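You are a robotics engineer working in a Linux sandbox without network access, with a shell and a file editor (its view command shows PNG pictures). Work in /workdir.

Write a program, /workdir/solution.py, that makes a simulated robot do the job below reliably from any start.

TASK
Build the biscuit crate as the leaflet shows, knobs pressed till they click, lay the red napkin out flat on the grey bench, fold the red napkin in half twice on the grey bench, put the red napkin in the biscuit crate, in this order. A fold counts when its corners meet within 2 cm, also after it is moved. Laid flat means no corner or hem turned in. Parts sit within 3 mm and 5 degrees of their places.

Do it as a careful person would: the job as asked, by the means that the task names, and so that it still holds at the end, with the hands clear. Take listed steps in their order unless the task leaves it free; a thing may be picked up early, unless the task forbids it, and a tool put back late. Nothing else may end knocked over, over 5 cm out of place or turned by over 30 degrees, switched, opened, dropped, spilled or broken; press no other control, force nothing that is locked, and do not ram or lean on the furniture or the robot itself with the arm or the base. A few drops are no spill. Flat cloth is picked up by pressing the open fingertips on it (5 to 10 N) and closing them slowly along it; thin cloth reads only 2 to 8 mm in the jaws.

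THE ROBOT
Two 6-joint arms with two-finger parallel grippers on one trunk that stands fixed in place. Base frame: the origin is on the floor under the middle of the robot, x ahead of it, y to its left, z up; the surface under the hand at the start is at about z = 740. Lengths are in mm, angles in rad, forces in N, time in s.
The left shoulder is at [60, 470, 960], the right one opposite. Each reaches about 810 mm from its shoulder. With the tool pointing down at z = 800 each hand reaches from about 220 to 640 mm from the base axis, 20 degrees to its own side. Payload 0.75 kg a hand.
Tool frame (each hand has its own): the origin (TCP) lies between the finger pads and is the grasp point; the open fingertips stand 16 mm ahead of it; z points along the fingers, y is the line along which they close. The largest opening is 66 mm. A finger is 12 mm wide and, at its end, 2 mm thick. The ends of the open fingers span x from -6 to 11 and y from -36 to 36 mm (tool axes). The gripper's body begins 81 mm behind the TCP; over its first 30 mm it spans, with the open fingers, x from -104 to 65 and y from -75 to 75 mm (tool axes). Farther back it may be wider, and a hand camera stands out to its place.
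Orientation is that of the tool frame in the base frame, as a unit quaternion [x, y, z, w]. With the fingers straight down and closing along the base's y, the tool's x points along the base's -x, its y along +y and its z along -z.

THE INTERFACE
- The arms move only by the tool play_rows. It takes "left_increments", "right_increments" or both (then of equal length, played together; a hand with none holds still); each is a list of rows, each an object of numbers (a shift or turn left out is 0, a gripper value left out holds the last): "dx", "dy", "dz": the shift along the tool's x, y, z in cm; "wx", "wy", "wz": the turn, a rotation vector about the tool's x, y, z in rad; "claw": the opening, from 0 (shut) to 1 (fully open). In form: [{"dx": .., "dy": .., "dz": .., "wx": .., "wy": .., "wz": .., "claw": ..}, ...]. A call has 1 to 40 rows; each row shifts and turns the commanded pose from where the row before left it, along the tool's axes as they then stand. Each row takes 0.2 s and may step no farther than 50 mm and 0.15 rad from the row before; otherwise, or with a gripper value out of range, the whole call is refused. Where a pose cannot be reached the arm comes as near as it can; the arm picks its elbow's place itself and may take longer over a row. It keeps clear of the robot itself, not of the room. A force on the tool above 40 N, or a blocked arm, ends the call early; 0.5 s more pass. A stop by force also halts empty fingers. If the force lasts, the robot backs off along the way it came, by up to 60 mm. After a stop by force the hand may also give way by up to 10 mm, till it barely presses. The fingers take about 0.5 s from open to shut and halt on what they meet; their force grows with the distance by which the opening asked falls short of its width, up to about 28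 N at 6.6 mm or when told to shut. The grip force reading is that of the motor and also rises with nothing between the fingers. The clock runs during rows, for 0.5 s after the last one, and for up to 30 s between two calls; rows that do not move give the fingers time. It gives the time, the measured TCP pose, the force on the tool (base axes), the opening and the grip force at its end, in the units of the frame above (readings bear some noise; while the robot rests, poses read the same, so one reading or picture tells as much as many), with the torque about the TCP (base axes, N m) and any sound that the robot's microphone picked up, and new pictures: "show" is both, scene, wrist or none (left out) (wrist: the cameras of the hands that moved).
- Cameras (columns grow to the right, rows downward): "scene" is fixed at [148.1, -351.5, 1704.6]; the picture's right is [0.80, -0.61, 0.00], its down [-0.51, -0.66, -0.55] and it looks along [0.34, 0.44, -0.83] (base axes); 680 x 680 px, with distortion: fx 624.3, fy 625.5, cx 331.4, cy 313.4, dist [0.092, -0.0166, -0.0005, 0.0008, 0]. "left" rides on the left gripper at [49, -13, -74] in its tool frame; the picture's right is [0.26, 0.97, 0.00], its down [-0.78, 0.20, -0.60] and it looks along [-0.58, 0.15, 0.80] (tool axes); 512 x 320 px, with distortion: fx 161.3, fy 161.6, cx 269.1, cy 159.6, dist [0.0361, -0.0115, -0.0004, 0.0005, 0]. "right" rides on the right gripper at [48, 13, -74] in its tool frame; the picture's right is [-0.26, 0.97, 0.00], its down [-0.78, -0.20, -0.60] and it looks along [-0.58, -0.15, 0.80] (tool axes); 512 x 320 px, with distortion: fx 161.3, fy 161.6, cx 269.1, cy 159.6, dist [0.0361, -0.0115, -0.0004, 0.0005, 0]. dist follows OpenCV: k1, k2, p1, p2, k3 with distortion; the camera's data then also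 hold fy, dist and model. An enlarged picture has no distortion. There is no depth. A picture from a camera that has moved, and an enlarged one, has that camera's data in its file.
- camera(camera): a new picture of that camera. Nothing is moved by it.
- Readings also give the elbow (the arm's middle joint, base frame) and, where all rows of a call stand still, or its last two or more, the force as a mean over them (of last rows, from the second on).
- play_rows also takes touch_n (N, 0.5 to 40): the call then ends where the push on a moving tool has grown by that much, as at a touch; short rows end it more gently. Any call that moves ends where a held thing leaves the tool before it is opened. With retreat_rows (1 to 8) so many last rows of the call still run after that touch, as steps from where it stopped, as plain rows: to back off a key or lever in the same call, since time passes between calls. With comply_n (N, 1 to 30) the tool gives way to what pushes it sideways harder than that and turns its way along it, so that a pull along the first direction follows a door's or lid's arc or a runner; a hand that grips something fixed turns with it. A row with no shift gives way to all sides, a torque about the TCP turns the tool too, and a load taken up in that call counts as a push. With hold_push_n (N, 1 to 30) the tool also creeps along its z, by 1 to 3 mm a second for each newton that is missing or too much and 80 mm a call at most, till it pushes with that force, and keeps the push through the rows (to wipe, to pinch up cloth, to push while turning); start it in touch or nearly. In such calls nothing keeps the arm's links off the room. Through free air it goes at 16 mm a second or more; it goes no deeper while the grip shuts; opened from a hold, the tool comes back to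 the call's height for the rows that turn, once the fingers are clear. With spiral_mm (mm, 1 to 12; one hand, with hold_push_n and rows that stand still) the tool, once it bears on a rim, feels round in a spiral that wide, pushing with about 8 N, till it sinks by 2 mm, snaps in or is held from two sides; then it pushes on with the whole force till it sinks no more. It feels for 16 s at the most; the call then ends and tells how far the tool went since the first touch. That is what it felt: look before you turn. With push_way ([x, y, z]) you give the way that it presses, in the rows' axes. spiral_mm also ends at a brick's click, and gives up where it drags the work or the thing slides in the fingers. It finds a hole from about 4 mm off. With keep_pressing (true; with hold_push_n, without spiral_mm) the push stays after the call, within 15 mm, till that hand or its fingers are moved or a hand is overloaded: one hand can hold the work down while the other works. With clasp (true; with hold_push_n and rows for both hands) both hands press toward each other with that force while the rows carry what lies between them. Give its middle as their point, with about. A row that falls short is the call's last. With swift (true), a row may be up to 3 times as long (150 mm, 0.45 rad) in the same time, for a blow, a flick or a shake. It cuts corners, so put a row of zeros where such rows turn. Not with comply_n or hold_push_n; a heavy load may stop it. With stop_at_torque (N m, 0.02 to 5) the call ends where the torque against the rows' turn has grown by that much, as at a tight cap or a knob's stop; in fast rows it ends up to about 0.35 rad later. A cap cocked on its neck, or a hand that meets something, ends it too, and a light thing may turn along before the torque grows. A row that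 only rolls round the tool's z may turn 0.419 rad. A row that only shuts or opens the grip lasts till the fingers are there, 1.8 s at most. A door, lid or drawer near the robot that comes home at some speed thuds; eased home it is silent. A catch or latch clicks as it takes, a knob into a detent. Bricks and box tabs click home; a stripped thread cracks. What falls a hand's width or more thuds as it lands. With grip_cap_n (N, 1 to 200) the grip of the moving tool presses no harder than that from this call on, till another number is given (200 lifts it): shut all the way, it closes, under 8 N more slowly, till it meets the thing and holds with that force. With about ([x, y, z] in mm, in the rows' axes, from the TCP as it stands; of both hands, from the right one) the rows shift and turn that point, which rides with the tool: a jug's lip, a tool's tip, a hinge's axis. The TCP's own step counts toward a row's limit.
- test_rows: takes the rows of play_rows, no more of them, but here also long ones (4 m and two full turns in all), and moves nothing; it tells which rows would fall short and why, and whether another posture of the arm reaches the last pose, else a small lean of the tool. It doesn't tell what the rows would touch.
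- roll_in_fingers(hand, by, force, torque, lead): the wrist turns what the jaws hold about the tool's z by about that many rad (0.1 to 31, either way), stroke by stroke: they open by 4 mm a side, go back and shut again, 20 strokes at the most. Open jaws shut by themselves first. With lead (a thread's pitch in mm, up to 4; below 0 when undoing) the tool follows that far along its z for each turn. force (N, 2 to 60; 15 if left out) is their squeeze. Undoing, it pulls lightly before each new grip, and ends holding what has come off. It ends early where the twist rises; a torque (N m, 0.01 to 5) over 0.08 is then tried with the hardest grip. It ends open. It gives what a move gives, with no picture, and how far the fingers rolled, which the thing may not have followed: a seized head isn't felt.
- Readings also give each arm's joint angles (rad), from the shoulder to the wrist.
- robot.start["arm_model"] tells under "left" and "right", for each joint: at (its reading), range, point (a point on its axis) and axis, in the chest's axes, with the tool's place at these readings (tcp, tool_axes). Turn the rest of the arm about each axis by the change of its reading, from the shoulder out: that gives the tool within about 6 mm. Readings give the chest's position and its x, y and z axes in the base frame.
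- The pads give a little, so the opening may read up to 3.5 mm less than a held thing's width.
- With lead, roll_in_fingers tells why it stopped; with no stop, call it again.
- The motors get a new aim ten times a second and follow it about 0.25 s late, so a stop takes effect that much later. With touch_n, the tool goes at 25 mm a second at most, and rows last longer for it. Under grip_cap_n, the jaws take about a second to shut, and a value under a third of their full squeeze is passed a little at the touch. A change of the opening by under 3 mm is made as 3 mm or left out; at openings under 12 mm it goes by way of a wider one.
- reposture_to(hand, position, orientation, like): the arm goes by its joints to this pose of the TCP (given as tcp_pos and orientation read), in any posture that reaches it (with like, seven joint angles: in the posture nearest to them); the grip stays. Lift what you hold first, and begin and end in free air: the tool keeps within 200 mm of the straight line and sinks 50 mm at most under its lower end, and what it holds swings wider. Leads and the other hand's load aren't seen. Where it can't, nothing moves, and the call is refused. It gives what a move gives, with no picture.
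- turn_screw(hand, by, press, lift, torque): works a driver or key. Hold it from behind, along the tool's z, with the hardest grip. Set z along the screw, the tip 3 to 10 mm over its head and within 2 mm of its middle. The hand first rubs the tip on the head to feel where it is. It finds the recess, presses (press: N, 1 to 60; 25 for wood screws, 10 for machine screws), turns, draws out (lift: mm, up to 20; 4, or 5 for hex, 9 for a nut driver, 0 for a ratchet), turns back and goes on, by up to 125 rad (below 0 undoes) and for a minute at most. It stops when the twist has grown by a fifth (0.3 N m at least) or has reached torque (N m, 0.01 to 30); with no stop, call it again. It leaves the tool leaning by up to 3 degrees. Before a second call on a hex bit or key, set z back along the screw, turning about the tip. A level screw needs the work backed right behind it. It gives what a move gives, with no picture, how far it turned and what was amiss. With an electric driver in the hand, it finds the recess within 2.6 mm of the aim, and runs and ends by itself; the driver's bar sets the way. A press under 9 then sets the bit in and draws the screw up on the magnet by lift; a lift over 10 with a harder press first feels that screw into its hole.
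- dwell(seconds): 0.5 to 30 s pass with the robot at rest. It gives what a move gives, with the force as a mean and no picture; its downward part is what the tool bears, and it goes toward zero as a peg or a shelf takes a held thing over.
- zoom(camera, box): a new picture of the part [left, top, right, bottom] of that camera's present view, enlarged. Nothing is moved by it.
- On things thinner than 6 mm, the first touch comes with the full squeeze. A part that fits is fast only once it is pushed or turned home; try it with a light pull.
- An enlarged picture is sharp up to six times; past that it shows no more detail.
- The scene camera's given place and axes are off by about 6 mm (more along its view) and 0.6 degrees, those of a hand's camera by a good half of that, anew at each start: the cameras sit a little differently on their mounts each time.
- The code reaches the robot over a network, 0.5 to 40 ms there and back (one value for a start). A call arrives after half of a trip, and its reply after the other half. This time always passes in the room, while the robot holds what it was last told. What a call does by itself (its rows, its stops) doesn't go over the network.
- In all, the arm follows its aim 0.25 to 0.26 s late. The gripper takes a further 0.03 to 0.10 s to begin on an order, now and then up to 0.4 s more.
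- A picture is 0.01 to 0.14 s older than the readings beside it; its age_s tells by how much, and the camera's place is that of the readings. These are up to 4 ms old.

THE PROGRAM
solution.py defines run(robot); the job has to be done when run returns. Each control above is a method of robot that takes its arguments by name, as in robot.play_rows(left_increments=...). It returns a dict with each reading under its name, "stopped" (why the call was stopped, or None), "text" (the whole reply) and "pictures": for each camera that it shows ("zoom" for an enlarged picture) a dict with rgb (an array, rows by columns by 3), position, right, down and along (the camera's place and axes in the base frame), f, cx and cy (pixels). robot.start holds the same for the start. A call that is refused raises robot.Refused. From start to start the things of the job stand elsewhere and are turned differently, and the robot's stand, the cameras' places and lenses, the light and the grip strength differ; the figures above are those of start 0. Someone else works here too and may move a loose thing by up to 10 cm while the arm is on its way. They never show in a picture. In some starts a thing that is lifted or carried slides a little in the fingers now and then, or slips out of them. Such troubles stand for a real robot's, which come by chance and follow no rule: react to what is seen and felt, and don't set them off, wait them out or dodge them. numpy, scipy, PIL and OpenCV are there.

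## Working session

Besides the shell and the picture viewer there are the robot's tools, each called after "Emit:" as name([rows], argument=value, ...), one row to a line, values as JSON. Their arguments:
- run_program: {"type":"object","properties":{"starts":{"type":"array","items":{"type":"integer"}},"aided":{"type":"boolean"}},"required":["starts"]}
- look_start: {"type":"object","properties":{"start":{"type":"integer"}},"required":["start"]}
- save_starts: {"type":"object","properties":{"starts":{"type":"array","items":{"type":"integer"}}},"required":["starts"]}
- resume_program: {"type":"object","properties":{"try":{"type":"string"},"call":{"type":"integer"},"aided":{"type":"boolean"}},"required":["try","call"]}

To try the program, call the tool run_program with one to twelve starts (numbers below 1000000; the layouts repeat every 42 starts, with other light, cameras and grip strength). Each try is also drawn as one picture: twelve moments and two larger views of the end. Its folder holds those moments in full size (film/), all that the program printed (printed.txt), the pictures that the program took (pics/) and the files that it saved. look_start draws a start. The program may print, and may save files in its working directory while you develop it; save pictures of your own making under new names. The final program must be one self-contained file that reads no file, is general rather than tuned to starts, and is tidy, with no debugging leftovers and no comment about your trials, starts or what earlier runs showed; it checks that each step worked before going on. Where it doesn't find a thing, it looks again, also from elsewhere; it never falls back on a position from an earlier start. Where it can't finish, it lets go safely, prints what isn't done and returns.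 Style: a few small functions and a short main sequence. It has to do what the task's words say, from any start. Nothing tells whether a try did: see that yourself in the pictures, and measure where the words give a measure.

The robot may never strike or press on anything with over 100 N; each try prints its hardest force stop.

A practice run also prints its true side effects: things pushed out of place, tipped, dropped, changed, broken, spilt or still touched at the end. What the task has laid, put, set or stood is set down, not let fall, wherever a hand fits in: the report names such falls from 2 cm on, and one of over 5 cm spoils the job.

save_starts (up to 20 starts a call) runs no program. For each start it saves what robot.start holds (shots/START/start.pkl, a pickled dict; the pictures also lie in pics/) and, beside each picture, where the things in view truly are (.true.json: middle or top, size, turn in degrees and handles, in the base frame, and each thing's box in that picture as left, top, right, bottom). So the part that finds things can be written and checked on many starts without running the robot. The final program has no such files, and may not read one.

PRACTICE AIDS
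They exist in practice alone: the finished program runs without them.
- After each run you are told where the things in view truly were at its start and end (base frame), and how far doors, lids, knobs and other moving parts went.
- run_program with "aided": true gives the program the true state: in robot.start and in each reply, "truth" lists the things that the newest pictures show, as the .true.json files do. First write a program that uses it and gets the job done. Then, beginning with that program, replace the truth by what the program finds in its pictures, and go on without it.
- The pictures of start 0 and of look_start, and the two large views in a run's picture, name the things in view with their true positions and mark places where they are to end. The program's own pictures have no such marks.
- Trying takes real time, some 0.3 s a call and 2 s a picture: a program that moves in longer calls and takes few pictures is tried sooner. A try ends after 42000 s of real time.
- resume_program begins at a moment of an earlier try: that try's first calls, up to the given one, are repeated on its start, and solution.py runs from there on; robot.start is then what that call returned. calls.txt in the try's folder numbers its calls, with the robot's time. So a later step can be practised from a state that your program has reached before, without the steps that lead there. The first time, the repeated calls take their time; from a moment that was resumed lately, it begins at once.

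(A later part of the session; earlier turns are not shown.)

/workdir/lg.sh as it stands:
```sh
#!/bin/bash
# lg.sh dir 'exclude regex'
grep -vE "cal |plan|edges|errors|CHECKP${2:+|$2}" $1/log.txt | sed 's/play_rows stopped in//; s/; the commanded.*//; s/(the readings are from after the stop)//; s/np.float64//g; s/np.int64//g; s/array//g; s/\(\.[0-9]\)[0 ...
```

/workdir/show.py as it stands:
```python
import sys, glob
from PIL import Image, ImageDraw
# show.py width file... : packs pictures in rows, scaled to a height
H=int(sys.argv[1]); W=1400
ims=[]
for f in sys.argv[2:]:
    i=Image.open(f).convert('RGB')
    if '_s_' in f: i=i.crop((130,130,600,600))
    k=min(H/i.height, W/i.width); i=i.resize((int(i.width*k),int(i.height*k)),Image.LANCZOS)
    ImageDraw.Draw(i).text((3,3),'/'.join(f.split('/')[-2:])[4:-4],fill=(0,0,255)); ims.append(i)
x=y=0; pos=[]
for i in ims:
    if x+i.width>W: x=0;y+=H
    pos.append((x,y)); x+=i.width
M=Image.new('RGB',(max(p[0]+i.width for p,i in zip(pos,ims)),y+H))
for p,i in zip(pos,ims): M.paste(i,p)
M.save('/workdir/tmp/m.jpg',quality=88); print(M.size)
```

```bash
cd /workdir && for d in 050 051 052 053 054 055 056 057 058 059 060 061 062; do echo == $d; ./lg.sh runs/${d}_start3 'straddle' | grep -E "NAP|SCOOP|PARAM" | head -8; done; cat exp/z.py | head -70
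```

```text
== 050
   0 #428    NAP flat [[580, 178, 742], [585, -145, 751], [268, -159, 741], [257, 164, 741]] 0.96 751.00
 632 #442   SCOOPED 30.00 [1.9, 2.1] [1.9, 2.1]
 632 #445    NAP scooped [[576, 176, 742], [576, -148, 751], [300, -153, 766], [288, 156, 757]] 0.88 771.00
 641 #448    NAP hang [[291, -176, 754], [613, -166, 783], [584, -162, 1074], [285, -161, 1049]] 0.10 1075.00
 648 #451    NAP half [[280, -139, 741], [607, -123, 741], [583, 57, 894], [286, 65, 884]] 0.65 895.00
 654 #456    NAP over [[280, -137, 741], [606, -119, 741], [587, -108, 766], [286, -104, 750]] 0.48 767.00
 664 #466    NAP fold1 [[285, -153, 741], [609, -127, 741], [580, -114, 764], [281, -134, 748]] 0.49 764.00
 681 #481   SCOOPED 30.00 [2.1, 6.0] [2.1, 2.2]
== 051
 657 #459    NAP before [[280, -139, 741], [606, -120, 741], [588, -104, 790], [289, -107, 795]] 0.46 809.00
 658 #461    NAP open [[279, -139, 741], [607, -120, 741], [586, -124, 753], [287, -152, 748]] 0.47 772.00
 660 #465    NAP off [[279, -139, 741], [607, -120, 741], [586, -124, 753], [287, -152, 748]] 0.47 772.00
== 052
 658 #459    NAP before [[280, -139, 741], [606, -120, 741], [584, -91, 804], [288, -94, 810]] 0.46 819.00
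 659 #461    NAP open [[280, -139, 741], [607, -120, 741], [595, -95, 759], [301, -151, 745]] 0.46 765.00
 660 #465    NAP off [[280, -139, 741], [607, -120, 741], [595, -95, 759], [301, -151, 745]] 0.46 765.00
== 053
 656 #459    NAP before [[280, -137, 741], [606, -120, 741], [588, -109, 780], [289, -108, 772]] 0.46 785.00
 658 #461    NAP open [[279, -137, 741], [607, -120, 741], [579, -122, 764], [286, -145, 748]] 0.47 764.00
 660 #465    NAP off [[279, -137, 741], [607, -120, 741], [579, -122, 764], [286, -145, 748]] 0.47 764.00
== 054
   0 #428    NAP flat [[580, 178, 742], [585, -145, 751], [268, -159, 741], [257, 164, 741]] 0.96 751.00
 632 #440   SCOOPED 30.00 [2.5, 2.5] [2.9, 2.9]
 632 #441    NAP scooped [[575, 177, 742], [579, -147, 751], [300, -157, 757], [285, 157, 771]] 0.90 777.00
 636 #443    NAP back [[574, 177, 742], [579, -147, 751], [300, -157, 768], [285, 157, 781]] 0.91 787.00
 638 #447    NAP open [[574, 177, 742], [579, -147, 751], [259, -160, 742], [274, 144, 784]] 0.97 784.00
 643 #454    NAP flat [[574, 177, 742], [579, -147, 751], [259, -160, 742], [244, 165, 742]] 0.98 751.00
 660 #466   SCOOPED 30.00 [1.6, 2.5] [1.6, 2.5]
 660 #467    NAP scooped [[574, 177, 742], [579, -147, 751], [259, -160, 742], [244, 165, 742]] 0.98 751.00
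== 055
   0 #428    NAP flat [[580, 178, 742], [585, -145, 751], [268, -159, 741], [257, 164, 741]] 0.96 751.00
 632 #440   SCOOPED 30.00 [2.5, 2.7] [2.7, 2.4]
 632 #441    NAP scooped [[576, 177, 742], [579, -148, 751], [302, -157, 758], [286, 157, 770]] 0.90 777.00
 639 #443    NAP over [[576, 177, 742], [579, -147, 751], [556, -140, 767], [538, 167, 777]] 0.50 785.00
 641 #447    NAP open [[576, 177, 741], [582, -149, 751], [588, -144, 753], [580, 182, 750]] 0.51 754.00
 647 #454    NAP end [[576, 177, 741], [582, -149, 751], [588, -144, 753], [580, 182, 750]] 0.51 754.00
== 056
 648 #458    NAP strip [[576, 177, 741], [582, -149, 751], [588, -144, 753], [580, 182, 750]] 0.51 754.00
 662 #468   SCOOPED 34 [4.2] [4.5]
 662 #470    NAP scooped [[556, 168, 774], [581, -142, 751], [588, -136, 752], [560, 167, 775]] 0.46 788.00
 666 #472    NAP top [[572, 0, 871], [581, -142, 751], [588, -136, 752], [554, -19, 872]] 0.32 890.00
 670 #475    NAP over [[572, -132, 767], [582, -143, 750], [590, -136, 750], [545, -146, 761]] 0.26 784.00
 671 #479    NAP open [[572, -135, 752], [582, -143, 750], [590, -136, 750], [547, -152, 748]] 0.26 781.00
 676 #485    NAP end [[574, -135, 746], [582, -143, 750], [590, -136, 750], [554, -157, 745]] 0.26 776.00
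== 057
   0 #428    NAP flat [[580, 178, 742], [585, -145, 751], [268, -159, 741], [257, 164, 741]] 0.96 751.00
 632 #440   SCOOPED 30.00 [2.4, 2.2] [2.4, 2.2]
 632 #441    NAP scooped [[576, 176, 742], [578, -148, 751], [302, -157, 759], [280, 155, 754]] 0.89 774.00
 641 #444    NAP hang [[283, -172, 741], [605, -156, 770], [586, -162, 1068], [278, -171, 1051]] 0.09 1082.00
 648 #446    NAP half [[286, -159, 742], [611, -127, 741], [586, 60, 891], [283, 56, 877]] 0.67 903.00
 654 #452    NAP over [[286, -159, 742], [611, -125, 741], [588, -95, 773], [282, -97, 756]] 0.51 788.00
 655 #454    NAP open [[286, -159, 742], [612, -125, 741], [581, -135, 744], [273, -121, 741]] 0.51 760.00
 661 #459    NAP fold1 [[286, -159, 742], [612, -125, 741], [581, -135, 744], [273, -121, 741]] 0.51 760.00
== 058
 648 #458    NAP strip [[576, 177, 741], [582, -149, 751], [588, -144, 753], [580, 182, 750]] 0.51 754.00
 662 #465    NAP drawn [[596, 130, 741], [423, -151, 751], [431, -151, 751], [601, 132, 750]] 0.50 755.00
 667 #467    NAP drawn [[594, 75, 741], [284, -34, 750], [290, -37, 749], [599, 73, 750]] 0.48 767.00
 672 #472    NAP turned [[594, 75, 741], [284, -34, 750], [290, -38, 749], [599, 73, 750]] 0.48 767.00
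 684 #480    NAP drawn [[596, -24, 741], [274, -85, 750], [279, -89, 749], [602, -26, 750]] 0.48 767.00
 688 #484    NAP shifted [[596, -24, 741], [274, -85, 750], [279, -90, 750], [601, -26, 750]] 0.48 767.00
 706 #498   SCOOPED 32.00 [4.3, 4.3] [4.3, 4.2]
 706 #499    NAP scooped [[590, -31, 741], [277, -76, 752], [298, -80, 750], [594, -33, 752]] 0.45 770.00
== 059
 648 #458    NAP strip [[576, 177, 741], [582, -149, 751], [588, -144, 753], [580, 182, 750]] 0.51 754.00
 664 #467    NAP !drawn [[639, 100, 741], [440, -161, 751], [448, -161, 752], [644, 101, 751]] 0.51 755.00
 668 #469    NAP !drawn [[622, -40, 741], [293, -68, 751], [299, -73, 752], [626, -43, 751]] 0.51 754.00
 676 #475    NAP shifted [[620, -42, 741], [293, -67, 751], [298, -73, 751], [624, -44, 751]] 0.50 754.00
 695 #491   SCOOPED 32.00 [4.5, 4.6] [4.5, 4.5]
 695 #494    NAP scooped [[609, -40, 741], [288, -63, 752], [308, -68, 749], [613, -43, 751]] 0.47 774.00
 702 #496    NAP over [[609, -40, 741], [416, -103, 741], [571, -44, 760], [613, -44, 746]] 0.33 779.00
 704 #500    NAP open [[609, -40, 741], [416, -103, 741], [562, -42, 757], [613, -43, 751]] 0.33 778.00
== 060
   0 #476 PARAMS {'w': 3, 'tilt': 4, 'sink': 2}
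 693 #491   SCOOPED 32.00 [5.2, 2.2] [5.2, 2.2]
 693 #494    NAP scooped [[610, -46, 741], [299, -62, 751], [321, -72, 771], [613, -49, 751]] 0.47 773.00
 701 #496    NAP over [[610, -46, 741], [422, 91, 750], [577, -50, 776], [613, -50, 750]] 0.27 788.00
 702 #500    NAP open [[610, -46, 741], [422, 90, 751], [610, -45, 746], [614, -51, 741]] 0.27 765.00
 708 #507    NAP fold2 [[610, -46, 741], [422, 90, 751], [610, -45, 746], [614, -51, 741]] 0.27 765.00
== 061
   0 #476 PARAMS {'w': 1.5, 'tilt': 4, 'sink': 2}
 693 #491   SCOOPED 32.00 [3.1, 1.6] [3.0, 1.6]
 693 #494    NAP scooped [[610, -45, 741], [295, -60, 750], [315, -72, 766], [613, -48, 751]] 0.46 776.00
 701 #496    NAP over [[609, -46, 741], [474, 106, 758], [577, -47, 772], [611, -49, 751]] 0.24 791.00
 702 #500    NAP open [[609, -46, 741], [474, 106, 758], [560, -53, 747], [611, -49, 751]] 0.24 783.00
 708 #507    NAP fold2 [[609, -46, 741], [474, 106, 758], [561, -53, 748], [611, -49, 752]] 0.24 786.00
== 062
   0 #476 PARAMS {'w': 3, 'tilt': 7, 'sink': 3.5, 'force': 5}
 694 #492   SCOOPED 32.00 [2.1, 2.2] [1.9, 1.9]
 694 #495    NAP scooped [[613, -39, 741], [286, -68, 749], [294, -75, 748], [617, -40, 750]] 0.50 751.00
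 702 #497    NAP over [[613, -39, 741], [286, -68, 749], [294, -75, 748], [617, -40, 750]] 0.50 751.00
 703 #501    NAP open [[613, -39, 741], [286, -68, 749], [294, -75, 748], [617, -40, 750]] 0.50 751.00
 709 #508    NAP fold2 [[613, -39, 741], [286, -68, 749], [294, -75, 748], [617, -40, 750]] 0.50 751.00


def zoomed(cell, at, tag, half=200):
    pic = cell.scene.shoot(cell.scene.box_round(np.asarray(at) + block([-half, half], [-half, half], [0]), cell.scene_eye, 0))
    cv2.imwrite('p%04d_%s.jpg' % (CLOCK[1], tag), pic.rgb[..., ::-1])


def bar(cell, middle, inward, half, up, splay=0):
    """Stances for both hands on the two sides of a point, the cloth leaving them toward a heading."""
    outward = {arm: side_of(arm) * across(inward) for arm in cell.arms}
    return {arm: holding(arm, np.r_[middle[:2], BENCH + up] + half * way, inward, tipped(way, splay)) for arm, way in outward.items()}


def free_end(cell, middle, inward, width):
    """The left and right corner of the napkin's end that lies on the bench, as the hands' cameras see them."""
    corners = []
    for arm in cell.arms:
        outward = side_of(arm) * across(inward)
        guess = np.r_[middle[:2], BENCH + 1] + width / 2 * outward
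        look = look_with(cell, arm, guess + 20 * level(inward) - 15 * outward, 75)
        end = look.edge(guess - 22 * outward, inward)
        side = None if end is None else look.edge(end + 22 * outward + 25 * level(inward), heading(-outward))
        log('  free end', guess, end, side)
        if side is None:
            return None
        corners.append(side - 25 * level(inward))
    return np.array(corners)


def fold(cell, ends, middle, inward, layers, inset, splay, inners):
    left, right = ends
    L, R = cell.arms
    way, width = unit(left - right), np.linalg.norm(left - right)
    if not scoop(cell, {L: (left - inset * way, heading(way) - 90), R: (right + inset * way, heading(way) - 90)}, DEPTH, layers, inners, splay or None):
        return False
    gaps(cell.robot, 'scooped')
    half = width / 2 - inset - 2
    at = lambda *stops: [bar(cell, middle + along * level(inward), inward, half, up, splay) for along, up in stops]
    carry([bar(cell, (left + right) / 2 + (DEPTH + along) * level(heading(way) - 90), heading(way) - 90, half, up, splay) for along, up in ((40, 110), (130, 290))]
          + at((40, 325), (-25, 320)), step=20, rest=5)
    gaps(cell.robot, 'hang'); zoomed(cell, middle + 840 * Z, 'hang', 260)
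    carry(at((-20, 285), (55, 255), (140, 205), (200, 145)), step=12, rest=2)
    gaps(cell.robot, 'half'); zoomed(cell, middle + 80 * level(inward) + 740 * Z, 'half', 260)
    end = free_end(cell, middle, inward, width)
    if end is not None:
        middle, inward = end.mean(0), heading(end[0] - end[1]) - 90
        log('  end', end.ravel(), inward)
    carry(at((150, 150), (100, 110), (58, 55), (DEPTH + 4, 24), (DEPTH, 14)), step=10, rest=2)
    gaps(cell.robot, 'over'); [rep(a, '  over') for a in cell.arms]; peek(cell.arms, 'over')
    let_go(L, R, height=8 + layers)
    return True
```

```bash
cd /workdir && ./lg.sh runs/087_start24 'straddle|drag|take best inf None|take hem inf|squares|tips|hung|JAM|take best|STOP' | tail -n 60 | cut -c1-130; python3 show.py 240 $(ls runs/087_start24/v0*look.jpg | tail -n 25)
```

```text
 173 #175    NAP aside [[384, -259, 741], [335, -205, 749], [414, -90, 741], [502, -325, 741]] 0.34 796.00
 173 #175 in lane 35363.25 37566.00
 202 #196    NAP aside [[384, -259, 741], [335, -205, 749], [414, -90, 741], [502, -325, 741]] 0.34 796.00
 202 #196 in lane 35388.00 37604.25
 229 #208   SCOOPED 30.00 [1.8] [1.8] [1.9]
 263 #224    NAP aside [[626, -366, 745], [688, -177, 743], [632, -408, 741], [658, -521, 741]] 0.37 794.00
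 263 #224 in lane 0.00 39780.00
 318 #260 ==== step 0
 326 #267    NAP round [[626, -366, 745], [688, -177, 743], [632, -408, 741], [658, -521, 741]] 0.37 794.00
 326 #267 CORNERS [(0.17, ([ 576., -210.]), -80, (0)), (0.17, ([ 694., -182.]), -164, (1)), (0.19, ([ 667., -526.]), 36, (3)), (0.
 353 #279   SCOOPED 30.00 [2.3] [2.1] [1.1]
 367 #285    NAP shaken [[300, 195, 1047], [285, 182, 1116], [298, 141, 905], [323, 114, 864]] 0.12 1231.00
 376 #288    NAP kite [[496, -154, 759], [522, -178, 789], [419, -24, 753], [413, -45, 741]] 0.29 909.00
 380 #291 KITE 232.24 [419.5 -32.5 741. ] flanks [] hems 5
 402 #300    NAP round [[498, -161, 757], [546, -192, 751], [422, -26, 754], [413, -45, 741]] 0.34 783.00
 402 #300 CORNERS [(0.18, ([594.,  -4.]), -176, (0)), (0.19, ([ 637., -120.]), 124, (3)), (0.19, ([ 456., -214.]), 20, (3))]
 416 #309    NAP round [[498, -161, 757], [546, -192, 751], [422, -26, 754], [413, -45, 741]] 0.34 783.00
 416 #309 CORNERS [(0.17, ([594.,  -4.]), -176, (0)), (0.19, ([ 638., -120.]), 124, (3)), (0.19, ([ 456., -214.]), 20, (3))]
 431 #318    NAP round [[498, -161, 757], [546, -192, 751], [422, -26, 754], [413, -45, 741]] 0.34 783.00
 431 #318 CORNERS [(0.18, ([594.,  -4.]), -176, (0)), (0.19, ([ 637., -120.]), 124, (3)), (0.19, ([ 456., -214.]), 20, (3))]
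 446 #327    NAP round [[498, -161, 757], [546, -192, 751], [422, -26, 754], [413, -45, 741]] 0.34 783.00
 446 #327 CORNERS [(0.18, ([594.,  -4.]), -176, (0)), (0.18, ([ 456., -214.]), 20, (3)), (0.19, ([ 637., -120.]), 124, (3))]
 462 #336    NAP round [[498, -161, 757], [546, -192, 751], [422, -26, 754], [413, -45, 741]] 0.34 783.00
 462 #336 CORNERS [(0.18, ([594.,  -4.]), -176, (0)), (0.19, ([ 637., -120.]), 124, (3)), (0.19, ([ 456., -214.]), 20, (3))]
 488 #349   SCOOPED 30.00 [2.1] [2.3] [0.1]
 508 #355    NAP kite [[430, -179, 769], [455, -207, 754], [385, -100, 741], [438, -190, 741]] 0.28 787.00
 511 #358 KITE 209.66 [427.  -56.5 741. ] flanks [] hems 0
 536 #369   SCOOPED 30.00 [1.8] [1.8] [2.0]
 558 #379    NAP shaken [[337, -159, 792], [404, -169, 991], [310, -177, 1120], [352, -103, 883]] 0.10 1194.00
 567 #382    NAP kite [[384, -46, 751], [548, 22, 747], [526, 230, 822], [506, 6, 741]] 0.25 865.00
 571 #385 KITE 316.33 [401.5 -59.5 741. ] flanks [] hems 0
 597 #396   SCOOPED 30.00 [2.3] [2.3] [29.3]
 616 #406    NAP shaken [[282, 128, 1222], [287, 131, 1011], [364, 150, 860], [319, 87, 990]] 0.09 1260.00
 627 #409    NAP kite [[538, -223, 869], [461, -103, 746], [470, 43, 741], [539, -103, 741]] 0.24 881.00
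 631 #412 KITE 260.00 [475.  35. 741.] flanks [] hems 4
 660 #424   SCOOPED 30.00 [3.4] [1.8] [0.2]
 686 #434    NAP kite [[541, -220, 742], [459, -105, 746], [465, 39, 741], [539, -103, 741]] 0.26 778.00
 690 #437 KITE 434.42 [ 556. -229.  741.] flanks [(0.13, ([480.,  44.]))] hems 1
 716 #449   SCOOPED 30.00 [3.4] [1.8] [31.3]
 716 #449 lay out [-75, -18]
 723 #452    NAP hang2 [[589, -172, 748], [559, -200, 949], [596, -93, 996], [544, -116, 923]] 0.10 1086.00
 743 #461    NAP round [[595, -177, 749], [434, -196, 759], [311, -133, 743], [350, -209, 751]] 0.33 784.00
 743 #461 CORNERS []
 781 #478   SCOOPED 30.00 [7.8] [3.4] [4.1]
 793 #484    NAP shaken [[282, 133, 886], [313, 207, 939], [330, 186, 1232], [259, 194, 1112]] 0.11 1253.00
 803 #487    NAP kite [[402, -86, 741], [460, -36, 741], [589, -179, 873], [498, -153, 815]] 0.18 925.00
 807 #490 KITE 198.10 [475. -34. 741.] flanks [] hems 0
 835 #501   SCOOPED 30.00 [2.1] [2.3] [0.0]
 862 #511    NAP kite [[358, -69, 741], [423, -46, 760], [536, -94, 744], [467, -151, 764]] 0.25 800.00
 865 #514 KITE 403.54 [ 452.5 -179.5  741. ] flanks [] hems 0
 891 #525   SCOOPED 30.00 [4.7] [3.1] [5.1]
 919 #535    NAP kite [[431, -101, 763], [406, 54, 741], [505, -20, 741], [571, -199, 863]] 0.28 878.00
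 923 #538 KITE 304.72 [401.5  45.5 741. ] flanks [] hems 1
 953 #550   SCOOPED 30.00 [2.1] [2.1] [31.4]
 979 #560    NAP kite [[545, 70, 741], [572, 199, 864], [356, 48, 748], [364, -37, 748]] 0.26 866.00
 983 #563 KITE 326.51 [377.5 -55.  741. ] flanks [(0.15, ([370.,  54.]))] hems 0
1016 #576   SCOOPED 30.00 [2.1] [2.1] [2.8]
1016 #576 lay out [-75, 64]
1023 #579    NAP hang2 [[660, 165, 820], [601, 141, 1075], [561, -125, 1063], [602, -133, 812]] 0.20 1080.00
1035 #582 FAILED the napkin is not laid flat
(1200, 1200)
```

View /workdir/tmp/m.jpg

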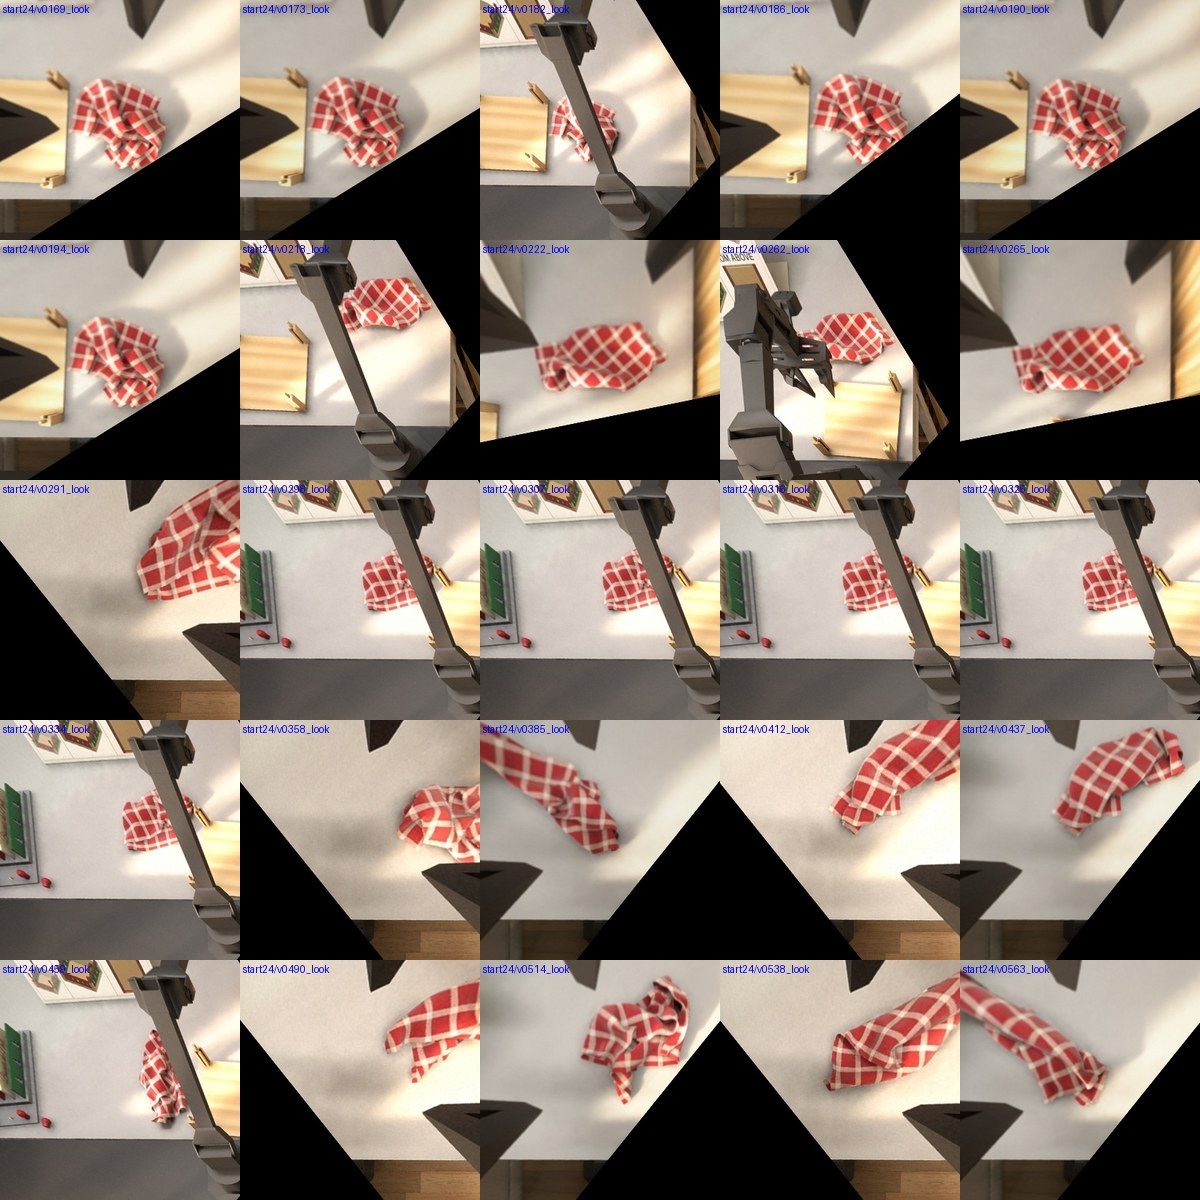

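```bash
cd /workdir && for s in 8 10; do echo == $s; ./lg.sh runs/087_start$s 'straddle|drag|take best inf None|take hem inf|squares|tips|JAM|STOP|in lane|aside|CORNERS|NAP kite|shaken' | cut -c1-125 | sed 's/ 741\. *\]/]/; s/  */ /g'; done; python3 show.py 200 $(ls runs/087_start8/v0*look.jpg | tail -n 18) $(ls runs/087_start10/v0*look.jpg | tail -n 24)
```

```text
== 8
 4 #5 survey 0.72 0.66 [0.82, 0.97, 0.98, 0.99, 0.95, 0.83, 0.8, 0.0] [-4.9 -0.2 1.6 -0.2 -0.5 0.4]
 45 #88 take best 0.26 right (([ 475.9, -319. , ]), 71.9)
 79 #102 SCOOPED 30.00 [2.4] [2.4] [2.0]
 88 #105 NAP hung [[638, -171, 897], [671, -174, 759], [635, -254, 908], [658, -232, 1193]] 0.14 1203.00
 164 #154 ==== step 0
 174 #163 NAP round [[602, -346, 746], [662, -186, 741], [709, -444, 741], [687, -508, 741]] 0.34 789.00
 174 #163 take best 3.79 right (([ 591.1, -404.8, ]), -40.0)
 201 #175 SCOOPED 30.00 [2.4] [2.4] [1.7]
 213 #178 NAP hung [[326, 137, 1028], [310, 229, 881], [298, 173, 874], [326, 152, 1042]] 0.11 1191.00
 232 #187 KITE 263.19 [422.5 9.5] flanks [] hems 0
 232 #187 take best 4.26 left (([424.9, -9.8,]), 30.0)
 262 #199 SCOOPED 30.00 [2.0] [2.0] [33.0]
 278 #206 NAP hung [[408, -169, 792], [269, -206, 947], [325, -153, 1175], [385, -128, 924]] 0.12 1198.00
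 290 #212 KITE 294.75 [439. -56.5] flanks [] hems 0
 290 #212 take best 3.41 right (([438.5, -27.8,]), -8.0)
 318 #224 SCOOPED 30.00 [4.8] [1.7] [32.6]
 334 #231 NAP hung [[312, 132, 1174], [262, 148, 913], [366, 157, 764], [380, 130, 889]] 0.09 1194.00
 347 #237 KITE 356.40 [448. 128.] flanks [] hems 5
 347 #237 take best 3.19 left (([401.3, 50. ,]), -27.8)
 376 #249 SCOOPED 30.00 [3.4] [2.0] [1.2]
 390 #253 NAP tri [[569, -154, 781], [561, 81, 782], [506, 237, 747], [479, 78, 743]] 0.39 785.00
 396 #258 apex [475. 75.5] []
 396 #258 take best 3.05 left (([483.5, 183.5,]), -16.4)
 421 #270 SCOOPED 30.00 [2.0] [2.0] [3.0]
 421 #270 lay out [-32, 75]
 428 #273 NAP hang2 [[580, -137, 1079], [633, 45, 957], [592, 181, 1071], [580, 88, 921]] 0.21 1088.00
 446 #282 NAP round [[318, -166, 741], [397, 52, 753], [309, 208, 741], [385, 69, 741]] 0.33 765.00
 446 #282 take best 1.56 right (([ 314. , -137.3, ]), -8.0)
 472 #294 SCOOPED 30.00 [4.1] [2.0] [1.1]
 481 #297 NAP hung [[325, 129, 1162], [299, 100, 891], [380, 165, 771], [333, 181, 944]] 0.10 1199.00
 494 #303 KITE 368.05 [439. 137.] flanks [] hems 2
 494 #303 take best 3.50 left (([411.2, 50. ,]), -17.6)
 522 #314 SCOOPED 30.00 [2.0] [2.0] [0.8]
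 536 #318 NAP tri [[562, -146, 766], [323, -26, 750], [508, 250, 745], [498, 68, 754]] 0.66 784.00
 541 #323 apex [317.5 -28. ] [(0.13, ([314., -25.]))]
 541 #323 take best 0.55 left (([329.9, -0.4,]), -32.0)
 567 #334 SCOOPED 30.00 [2.0] [2.0] [1.3]
 567 #334 lay out [-93, 75]
 574 #337 NAP hang2 [[582, -135, 1063], [580, 140, 1071], [628, 182, 808], [643, -127, 802]] 0.18 1086.00
 593 #346 NAP round [[304, -158, 741], [297, 169, 749], [566, 158, 741], [576, -126, 741]] 0.83 769.00
 593 #346 STRETCH [2, 1] [ -7. -7.5 58. -22.5 38.5 17. -4. -5.5]
 615 #360 NAP round [[320, -156, 741], [329, 173, 749], [599, 167, 741], [626, -132, 741]] 0.88 761.00
 615 #360 STRETCH [3, 0] [-22. -10.5 4. -18. 5.5 9.5 -37. -8.5]
 635 #374 NAP round [[304, -165, 746], [294, 162, 751], [562, 171, 741], [612, -124, 741]] 0.91 763.00
 635 #374 STRETCH [2, 1] [ -5.5 -4.5 17.5 -25.5 40. 3.5 0.5 2. ]
 661 #390 NAP round [[322, -149, 745], [336, 177, 750], [604, 169, 741], [625, -130, 741]] 0.88 762.00
 661 #390 STRETCH [3, 0] [-23.5 -19.5 5.5 -18. -0.5 9.5 -41.5 -13. ]
 681 #404 NAP round [[303, -169, 745], [298, 160, 751], [566, 164, 741], [614, -130, 741]] 0.90 761.00
 681 #404 take hem 2.09 [(([323.8, 164. ,]), -96.0), (([ 294. , -140.1, 741. ]), -4.0)] 24
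 713 #419 SCOOPED 30.00 [2.0, 2.4] [2.0, 1.7] [1.2, 0.0]
 713 #419 lay out [-94, -2]
 720 #422 NAP hang2 [[639, 128, 754], [581, 142, 1063], [586, 199, 817], [589, 35, 741]] 0.21 1084.00
 739 #431 NAP round [[597, 124, 741], [304, 131, 762], [530, 184, 741], [579, 27, 741]] 0.35 786.00
 739 #431 take hem 6.81 [(([551.4, 226.9,]), -62.0), (([313.5, 124.9, 741. ]), 9.9)] 1
 769 #446 SCOOPED 30.00 [2.4, 2.4] [2.7, 2.4] [1.5, 3.5]
 769 #446 lay out [10, 82]
 777 #449 NAP hang2 [[606, -158, 801], [610, -145, 1093], [606, 93, 1065], [626, 141, 816]] 0.12 1093.00
 796 #458 NAP round [[567, -169, 741], [362, -149, 776], [342, 87, 742], [541, 137, 741]] 0.70 780.00
 796 #458 take hem 3.67 [(([528.5, 156.5,]), -90.0), (([ 531.5, -169.5, 741. ]), 87.9)] 5
 826 #473 SCOOPED 30.00 [2.4, 3.1] [2.4, 2.7] [2.1, 4.9]
 826 #473 lay out [-90, 87]
 834 #477 NAP hang2 [[634, -145, 1043], [577, -156, 779], [570, 153, 780], [626, 128, 1060]] 0.19 1072.00
 845 #480 FAILED the napkin is not laid flat
== 10
 4 #5 survey 0.95 0.68 [0.88, 0.94, 0.97, 0.97, 0.94, 0.87, 0.82, 0.0] [ 0.1 5. -3.5 -0.2 -0.2 0.1]
 45 #88 take best 0.26 right (([ 506.6, -318.6, ]), 67.9)
 72 #100 SCOOPED 30.00 [3.4] [2.4] [1.6]
 81 #103 NAP hung [[617, -221, 882], [628, -214, 751], [683, -249, 899], [655, -235, 1189]] 0.14 1200.00
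 153 #148 ==== step 0
 158 #153 NAP round [[593, -334, 741], [628, -242, 741], [674, -342, 742], [661, -462, 741]] 0.29 795.00
 158 #153 take best 1.25 right (([ 622.5, -210.8, ]), -66.0)
 185 #165 SCOOPED 30.00 [1.7] [1.7] [1.4]
 196 #168 NAP hung [[374, 162, 883], [303, 151, 1184], [338, 108, 931], [320, 205, 803]] 0.14 1197.00
 214 #177 KITE 324.33 [352. 30.5] flanks [] hems 1
 214 #177 take best 3.99 left (([428.5, 21.4,]), -118.6)
 246 #190 SCOOPED 30.00 [4.8] [1.0] [26.6]
 260 #194 NAP tri [[468, 71, 741], [584, -115, 772], [428, -95, 742], [556, 160, 749]] 0.45 789.00
 265 #199 apex [ 400. -101.5 ] []
 265 #199 take best 4.35 left (([447.5, 48.5,]), -21.3)
 300 #212 SCOOPED 30.00 [3.7] [4.1] [5.3]
 300 #212 lay out [-56, 75]
 307 #215 NAP hang2 [[619, 147, 1065], [620, -101, 1075], [587, 62, 943], [602, 157, 955]] 0.26 1085.00
 325 #224 NAP round [[335, 159, 741], [367, -149, 777], [330, 59, 742], [432, 180, 761]] 0.43 777.00
 325 #224 take best 0.91 left (([427.6, 212.1,]), -136.0)
 352 #236 SCOOPED 30.00 [2.0] [2.0] [1.5]
 362 #239 NAP hung [[344, -173, 893], [370, -183, 777], [323, -155, 919], [328, -131, 1163]] 0.14 1189.00
 374 #245 KITE 337.33 [410.5 -89.5] flanks [] hems 8
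 374 #245 take best 1.59 right (([376., 26.,]), 0.9)
 401 #257 SCOOPED 30.00 [2.0] [2.0] [1.3]
 415 #261 NAP tri [[362, 38, 741], [567, -199, 741], [463, -65, 741], [588, 180, 760]] 0.54 788.00
 421 #266 apex [359.5 38. ] [(0.14, ([358., 41.]))]
 421 #266 take best 1.45 right (([382. , 57.2,]), -56.0)
 452 #280 SCOOPED 30.00 [2.4] [2.4] [1.5]
 452 #280 lay out [-75, 7]
 459 #283 NAP hang2 [[600, -148, 1077], [608, -65, 757], [612, 71, 857], [590, 139, 1059]] 0.12 1087.00
 477 #292 NAP round [[270, -129, 741], [597, -74, 741], [487, 57, 744], [293, 132, 746]] 0.61 770.00
 477 #292 take hem 4.67 [(([293.5, 136.4,]), 17.9), (([ 298.5, -127. , 741. ]), 90.0)] 4
 488 #298 take best 1.72 left (([522.8, 133. ,]), -82.0)
 500 #308 NAP round [[270, -129, 741], [597, -74, 741], [487, 57, 744], [293, 132, 746]] 0.61 770.00
 500 #308 take hem 4.32 [(([293.5, 136.4,]), 17.9), (([ 298.5, -127. , 741. ]), 90.0)] 4
 511 #314 take best 1.72 left (([522.8, 133. ,]), -82.0)
 523 #324 NAP round [[270, -129, 741], [597, -74, 741], [487, 57, 744], [293, 132, 746]] 0.61 770.00
 523 #324 take hem 3.94 [(([293.5, 136.4,]), 17.9), (([ 298.5, -127. , 741. ]), 90.0)] 4
 540 #336 NAP round [[270, -129, 741], [597, -74, 741], [487, 57, 744], [293, 132, 746]] 0.61 770.00
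 540 #336 take hem 4.71 [(([293.5, 136.4,]), 17.9), (([ 298.5, -127. , 741. ]), 90.0)] 4
 558 #348 NAP round [[270, -129, 741], [597, -74, 741], [487, 57, 744], [293, 132, 746]] 0.61 770.00
 558 #348 take hem 3.84 [(([312.1, 173. ,]), -72.0), (([ 298.5, -127. , 741. ]), 90.0)] 4
 575 #360 NAP round [[270, -129, 741], [597, -74, 741], [487, 57, 744], [293, 132, 746]] 0.61 770.00
 575 #360 take hem 4.52 [(([293.5, 136.4,]), 17.9), (([ 298.5, -127. , 741. ]), 90.0)] 4
 586 #366 take best 1.55 left (([522.8, 133. ,]), -82.0)
 598 #376 NAP round [[270, -129, 741], [597, -74, 741], [487, 57, 744], [293, 132, 746]] 0.61 770.00
 598 #376 take hem 4.01 [(([312.1, 173. ,]), -72.0), (([ 298.5, -127. , 741. ]), 90.0)] 4
 609 #382 take best 1.98 left (([522.8, 133. ,]), -82.0)
 620 #392 NAP round [[270, -129, 741], [597, -74, 741], [487, 57, 744], [293, 132, 746]] 0.61 770.00
 620 #392 take hem 4.44 [(([293.5, 136.4,]), 17.9), (([ 298.5, -127. , 741. ]), 90.0)] 4
 638 #404 NAP round [[270, -129, 741], [597, -74, 741], [487, 57, 744], [293, 132, 746]] 0.61 770.00
 638 #404 take hem 4.39 [(([293.5, 136.4,]), 17.9), (([ 298.5, -127. , 741. ]), 90.0)] 4
 649 #410 take best 2.01 left (([522.8, 133. ,]), -82.0)
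 661 #420 NAP round [[270, -129, 741], [597, -74, 741], [487, 57, 744], [293, 132, 746]] 0.61 770.00
 661 #420 take hem 3.84 [(([293.5, 136.4,]), 17.9), (([ 298.5, -127. , 741. ]), 90.0)] 4
 672 #426 take best 1.72 left (([522.8, 133. ,]), -82.0)
 684 #436 NAP round [[270, -129, 741], [597, -74, 741], [487, 57, 744], [293, 132, 746]] 0.61 770.00
 684 #436 take hem 3.96 [(([293.5, 136.4,]), 17.9), (([ 298.5, -127. , 741. ]), 90.0)] 4
 701 #448 NAP round [[270, -129, 741], [597, -74, 741], [487, 57, 744], [293, 132, 746]] 0.61 770.00
 701 #448 take hem 3.94 [(([293.5, 136.4,]), 17.9), (([ 298.5, -127. , 741. ]), 90.0)] 4
 713 #454 take best 1.87 left (([522.8, 133. ,]), -82.0)
 724 #464 NAP round [[270, -129, 741], [597, -74, 741], [487, 57, 744], [293, 132, 746]] 0.61 770.00
 724 #464 take hem 4.35 [(([293.5, 136.4,]), 17.9), (([ 298.5, -127. , 741. ]), 90.0)] 4
 736 #470 take best 1.57 left (([522.8, 133. ,]), -82.0)
 748 #480 NAP round [[270, -129, 741], [597, -74, 741], [487, 57, 744], [293, 132, 746]] 0.61 770.00
 748 #480 take hem 3.98 [(([312.1, 173. ,]), -72.0), (([ 298.5, -127. , 741. ]), 90.0)] 4
 766 #492 NAP round [[270, -129, 741], [597, -74, 741], [487, 57, 744], [293, 132, 746]] 0.61 770.00
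 766 #492 take hem 3.65 [(([293.5, 136.4,]), 17.9), (([ 298.5, -127. , 741. ]), 90.0)] 4
 784 #504 NAP round [[270, -129, 741], [597, -74, 741], [487, 57, 744], [293, 132, 746]] 0.61 770.00
 784 #504 take hem 3.88 [(([312.1, 173. ,]), -72.0), (([ 298.5, -127. , 741. ]), 90.0)] 4
 795 #510 take best 1.70 left (([522.8, 133. ,]), -82.0)
 807 #520 NAP round [[270, -129, 741], [597, -74, 741], [487, 57, 744], [293, 132, 746]] 0.61 770.00
 807 #520 take hem 4.22 [(([293.5, 136.4,]), 17.9), (([ 298.5, -127. , 741. ]), 90.0)] 4
 818 #526 take best 1.67 left (([522.8, 133. ,]), -82.0)
 823 #530 FAILED the napkin is not laid flat
(1400, 1200)
```

View /workdir/tmp/m.jpg

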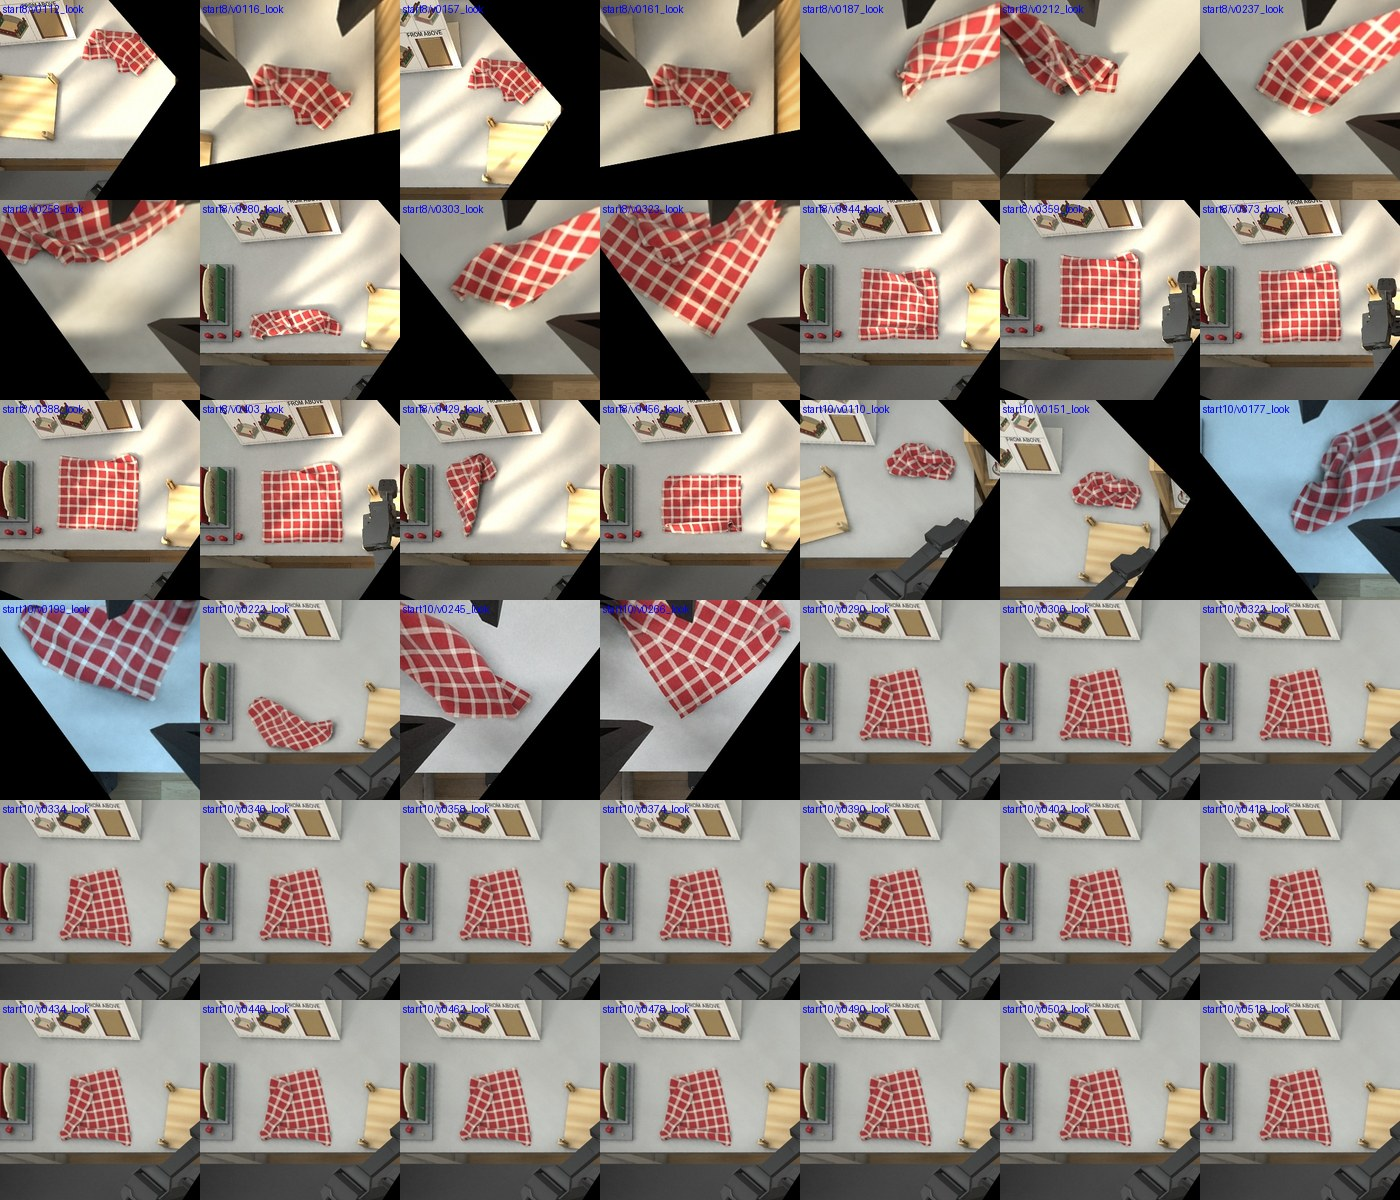

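```bash
cd /workdir && for d in runs/087_*; do grep -B3 -E "SCOOPED.* \[(1[0-9]|2[0-9]|3[0-9])\.[0-9]\]$" $d/log.txt | grep -vE "plan|edges|straddle|take" | cut -c1-110 | sed 's/play_rows stopped in//'; done; sed -n 195,201p runs/087_start8/calls.txt | cut -c1-300; python3 show.py 260 runs/087_start10/h03*.jpg runs/087_start10/h02[89]*.jpg >/dev/null; ls shots | tr '\n' ' '
```

```text
 181 #170   JAM right 6.70
 188 #172   JAM right 6.90
 194 #175    STOP  row 6 (right hand): the held thing left the tool; the commanded pose is
 194 #176   SCOOPED 30.00 [5.5] [1.9] [25.2]
 241 #187    STOP  row 9 (left hand): the force on the tool passed its limit at 40 N (the 
 245 #189    STOP  row 6 (left hand): the held thing left the tool; the commanded pose is 
 246 #190   SCOOPED 30.00 [4.8] [1.0] [26.6]
 315 #222    STOP  row 6 (right hand): the held thing left the tool; the commanded pose is
 315 #223   SCOOPED 30.00 [4.6] [1.7] [33.1]
--
 425 #274    STOP  row 6 (right hand): the held thing left the tool; the commanded pose is
 426 #275   SCOOPED 30.00 [3.8] [2.1] [33.1]
 273 #202   SCOOPED 30.00 [3.0] [2.3] [25.8]
--
 717 #398    STOP  row 5 (right hand): the held thing left the tool; the commanded pose is
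 718 #399   SCOOPED 30.00 [2.7] [1.5] [25.9]
 597 #396   SCOOPED 30.00 [2.3] [2.3] [29.3]
--
 715 #448    STOP  row 5 (right hand): the held thing left the tool; the commanded pose is
 716 #449   SCOOPED 30.00 [3.4] [1.8] [31.3]
--
 950 #548    STOP  row 11 (left hand): the held thing left the tool; the commanded pose is
 953 #550   SCOOPED 30.00 [2.1] [2.1] [31.4]
 386 #260   SCOOPED 30.00 [2.2] [2.2] [14.1]
--
 441 #282    STOP  row 11 (left hand): the held thing left the tool; the commanded pose is
 444 #284   SCOOPED 30.00 [1.9] [1.3] [23.8]
--
 490 #304    STOP  row 6 (left hand): the held thing left the tool; the commanded pose is 
 491 #305   SCOOPED 30.00 [4.3] [1.6] [23.9]
--
 590 #349    STOP  row 11 (right hand): the held thing left the tool; the commanded pose i
 591 #350    STOP  row 2 (right hand): the held thing left the tool; the commanded pose is
 592 #351    STOP  row 2 (right hand): the held thing left the tool; the commanded pose is
 595 #353   SCOOPED 30.00 [1.9] [1.9] [24.0]
 259 #197    STOP  row 11 (left hand): the held thing left the tool; the commanded pose is
 262 #199   SCOOPED 30.00 [2.0] [2.0] [33.0]
--
 317 #223    STOP  row 6 (right hand): the held thing left the tool; the commanded pose is
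 318 #224   SCOOPED 30.00 [4.8] [1.7] [32.6]
195 254.2 s play_rows
196 255.8 s play_rows
197 258.9 s play_rows
198 260.0 s play_rows
199 261.9 s play_rows
200 264.7 s play_rows
201 265.8 s play_rows
0 1 10 11 12 13 14 15 16 17 18 19 2 20 21 22 23 24 25 26 27 28 29 3 30 31 32 33 34 35 36 37 38 39 4 40 41 42 43 44 5 6 7 8 9 
```

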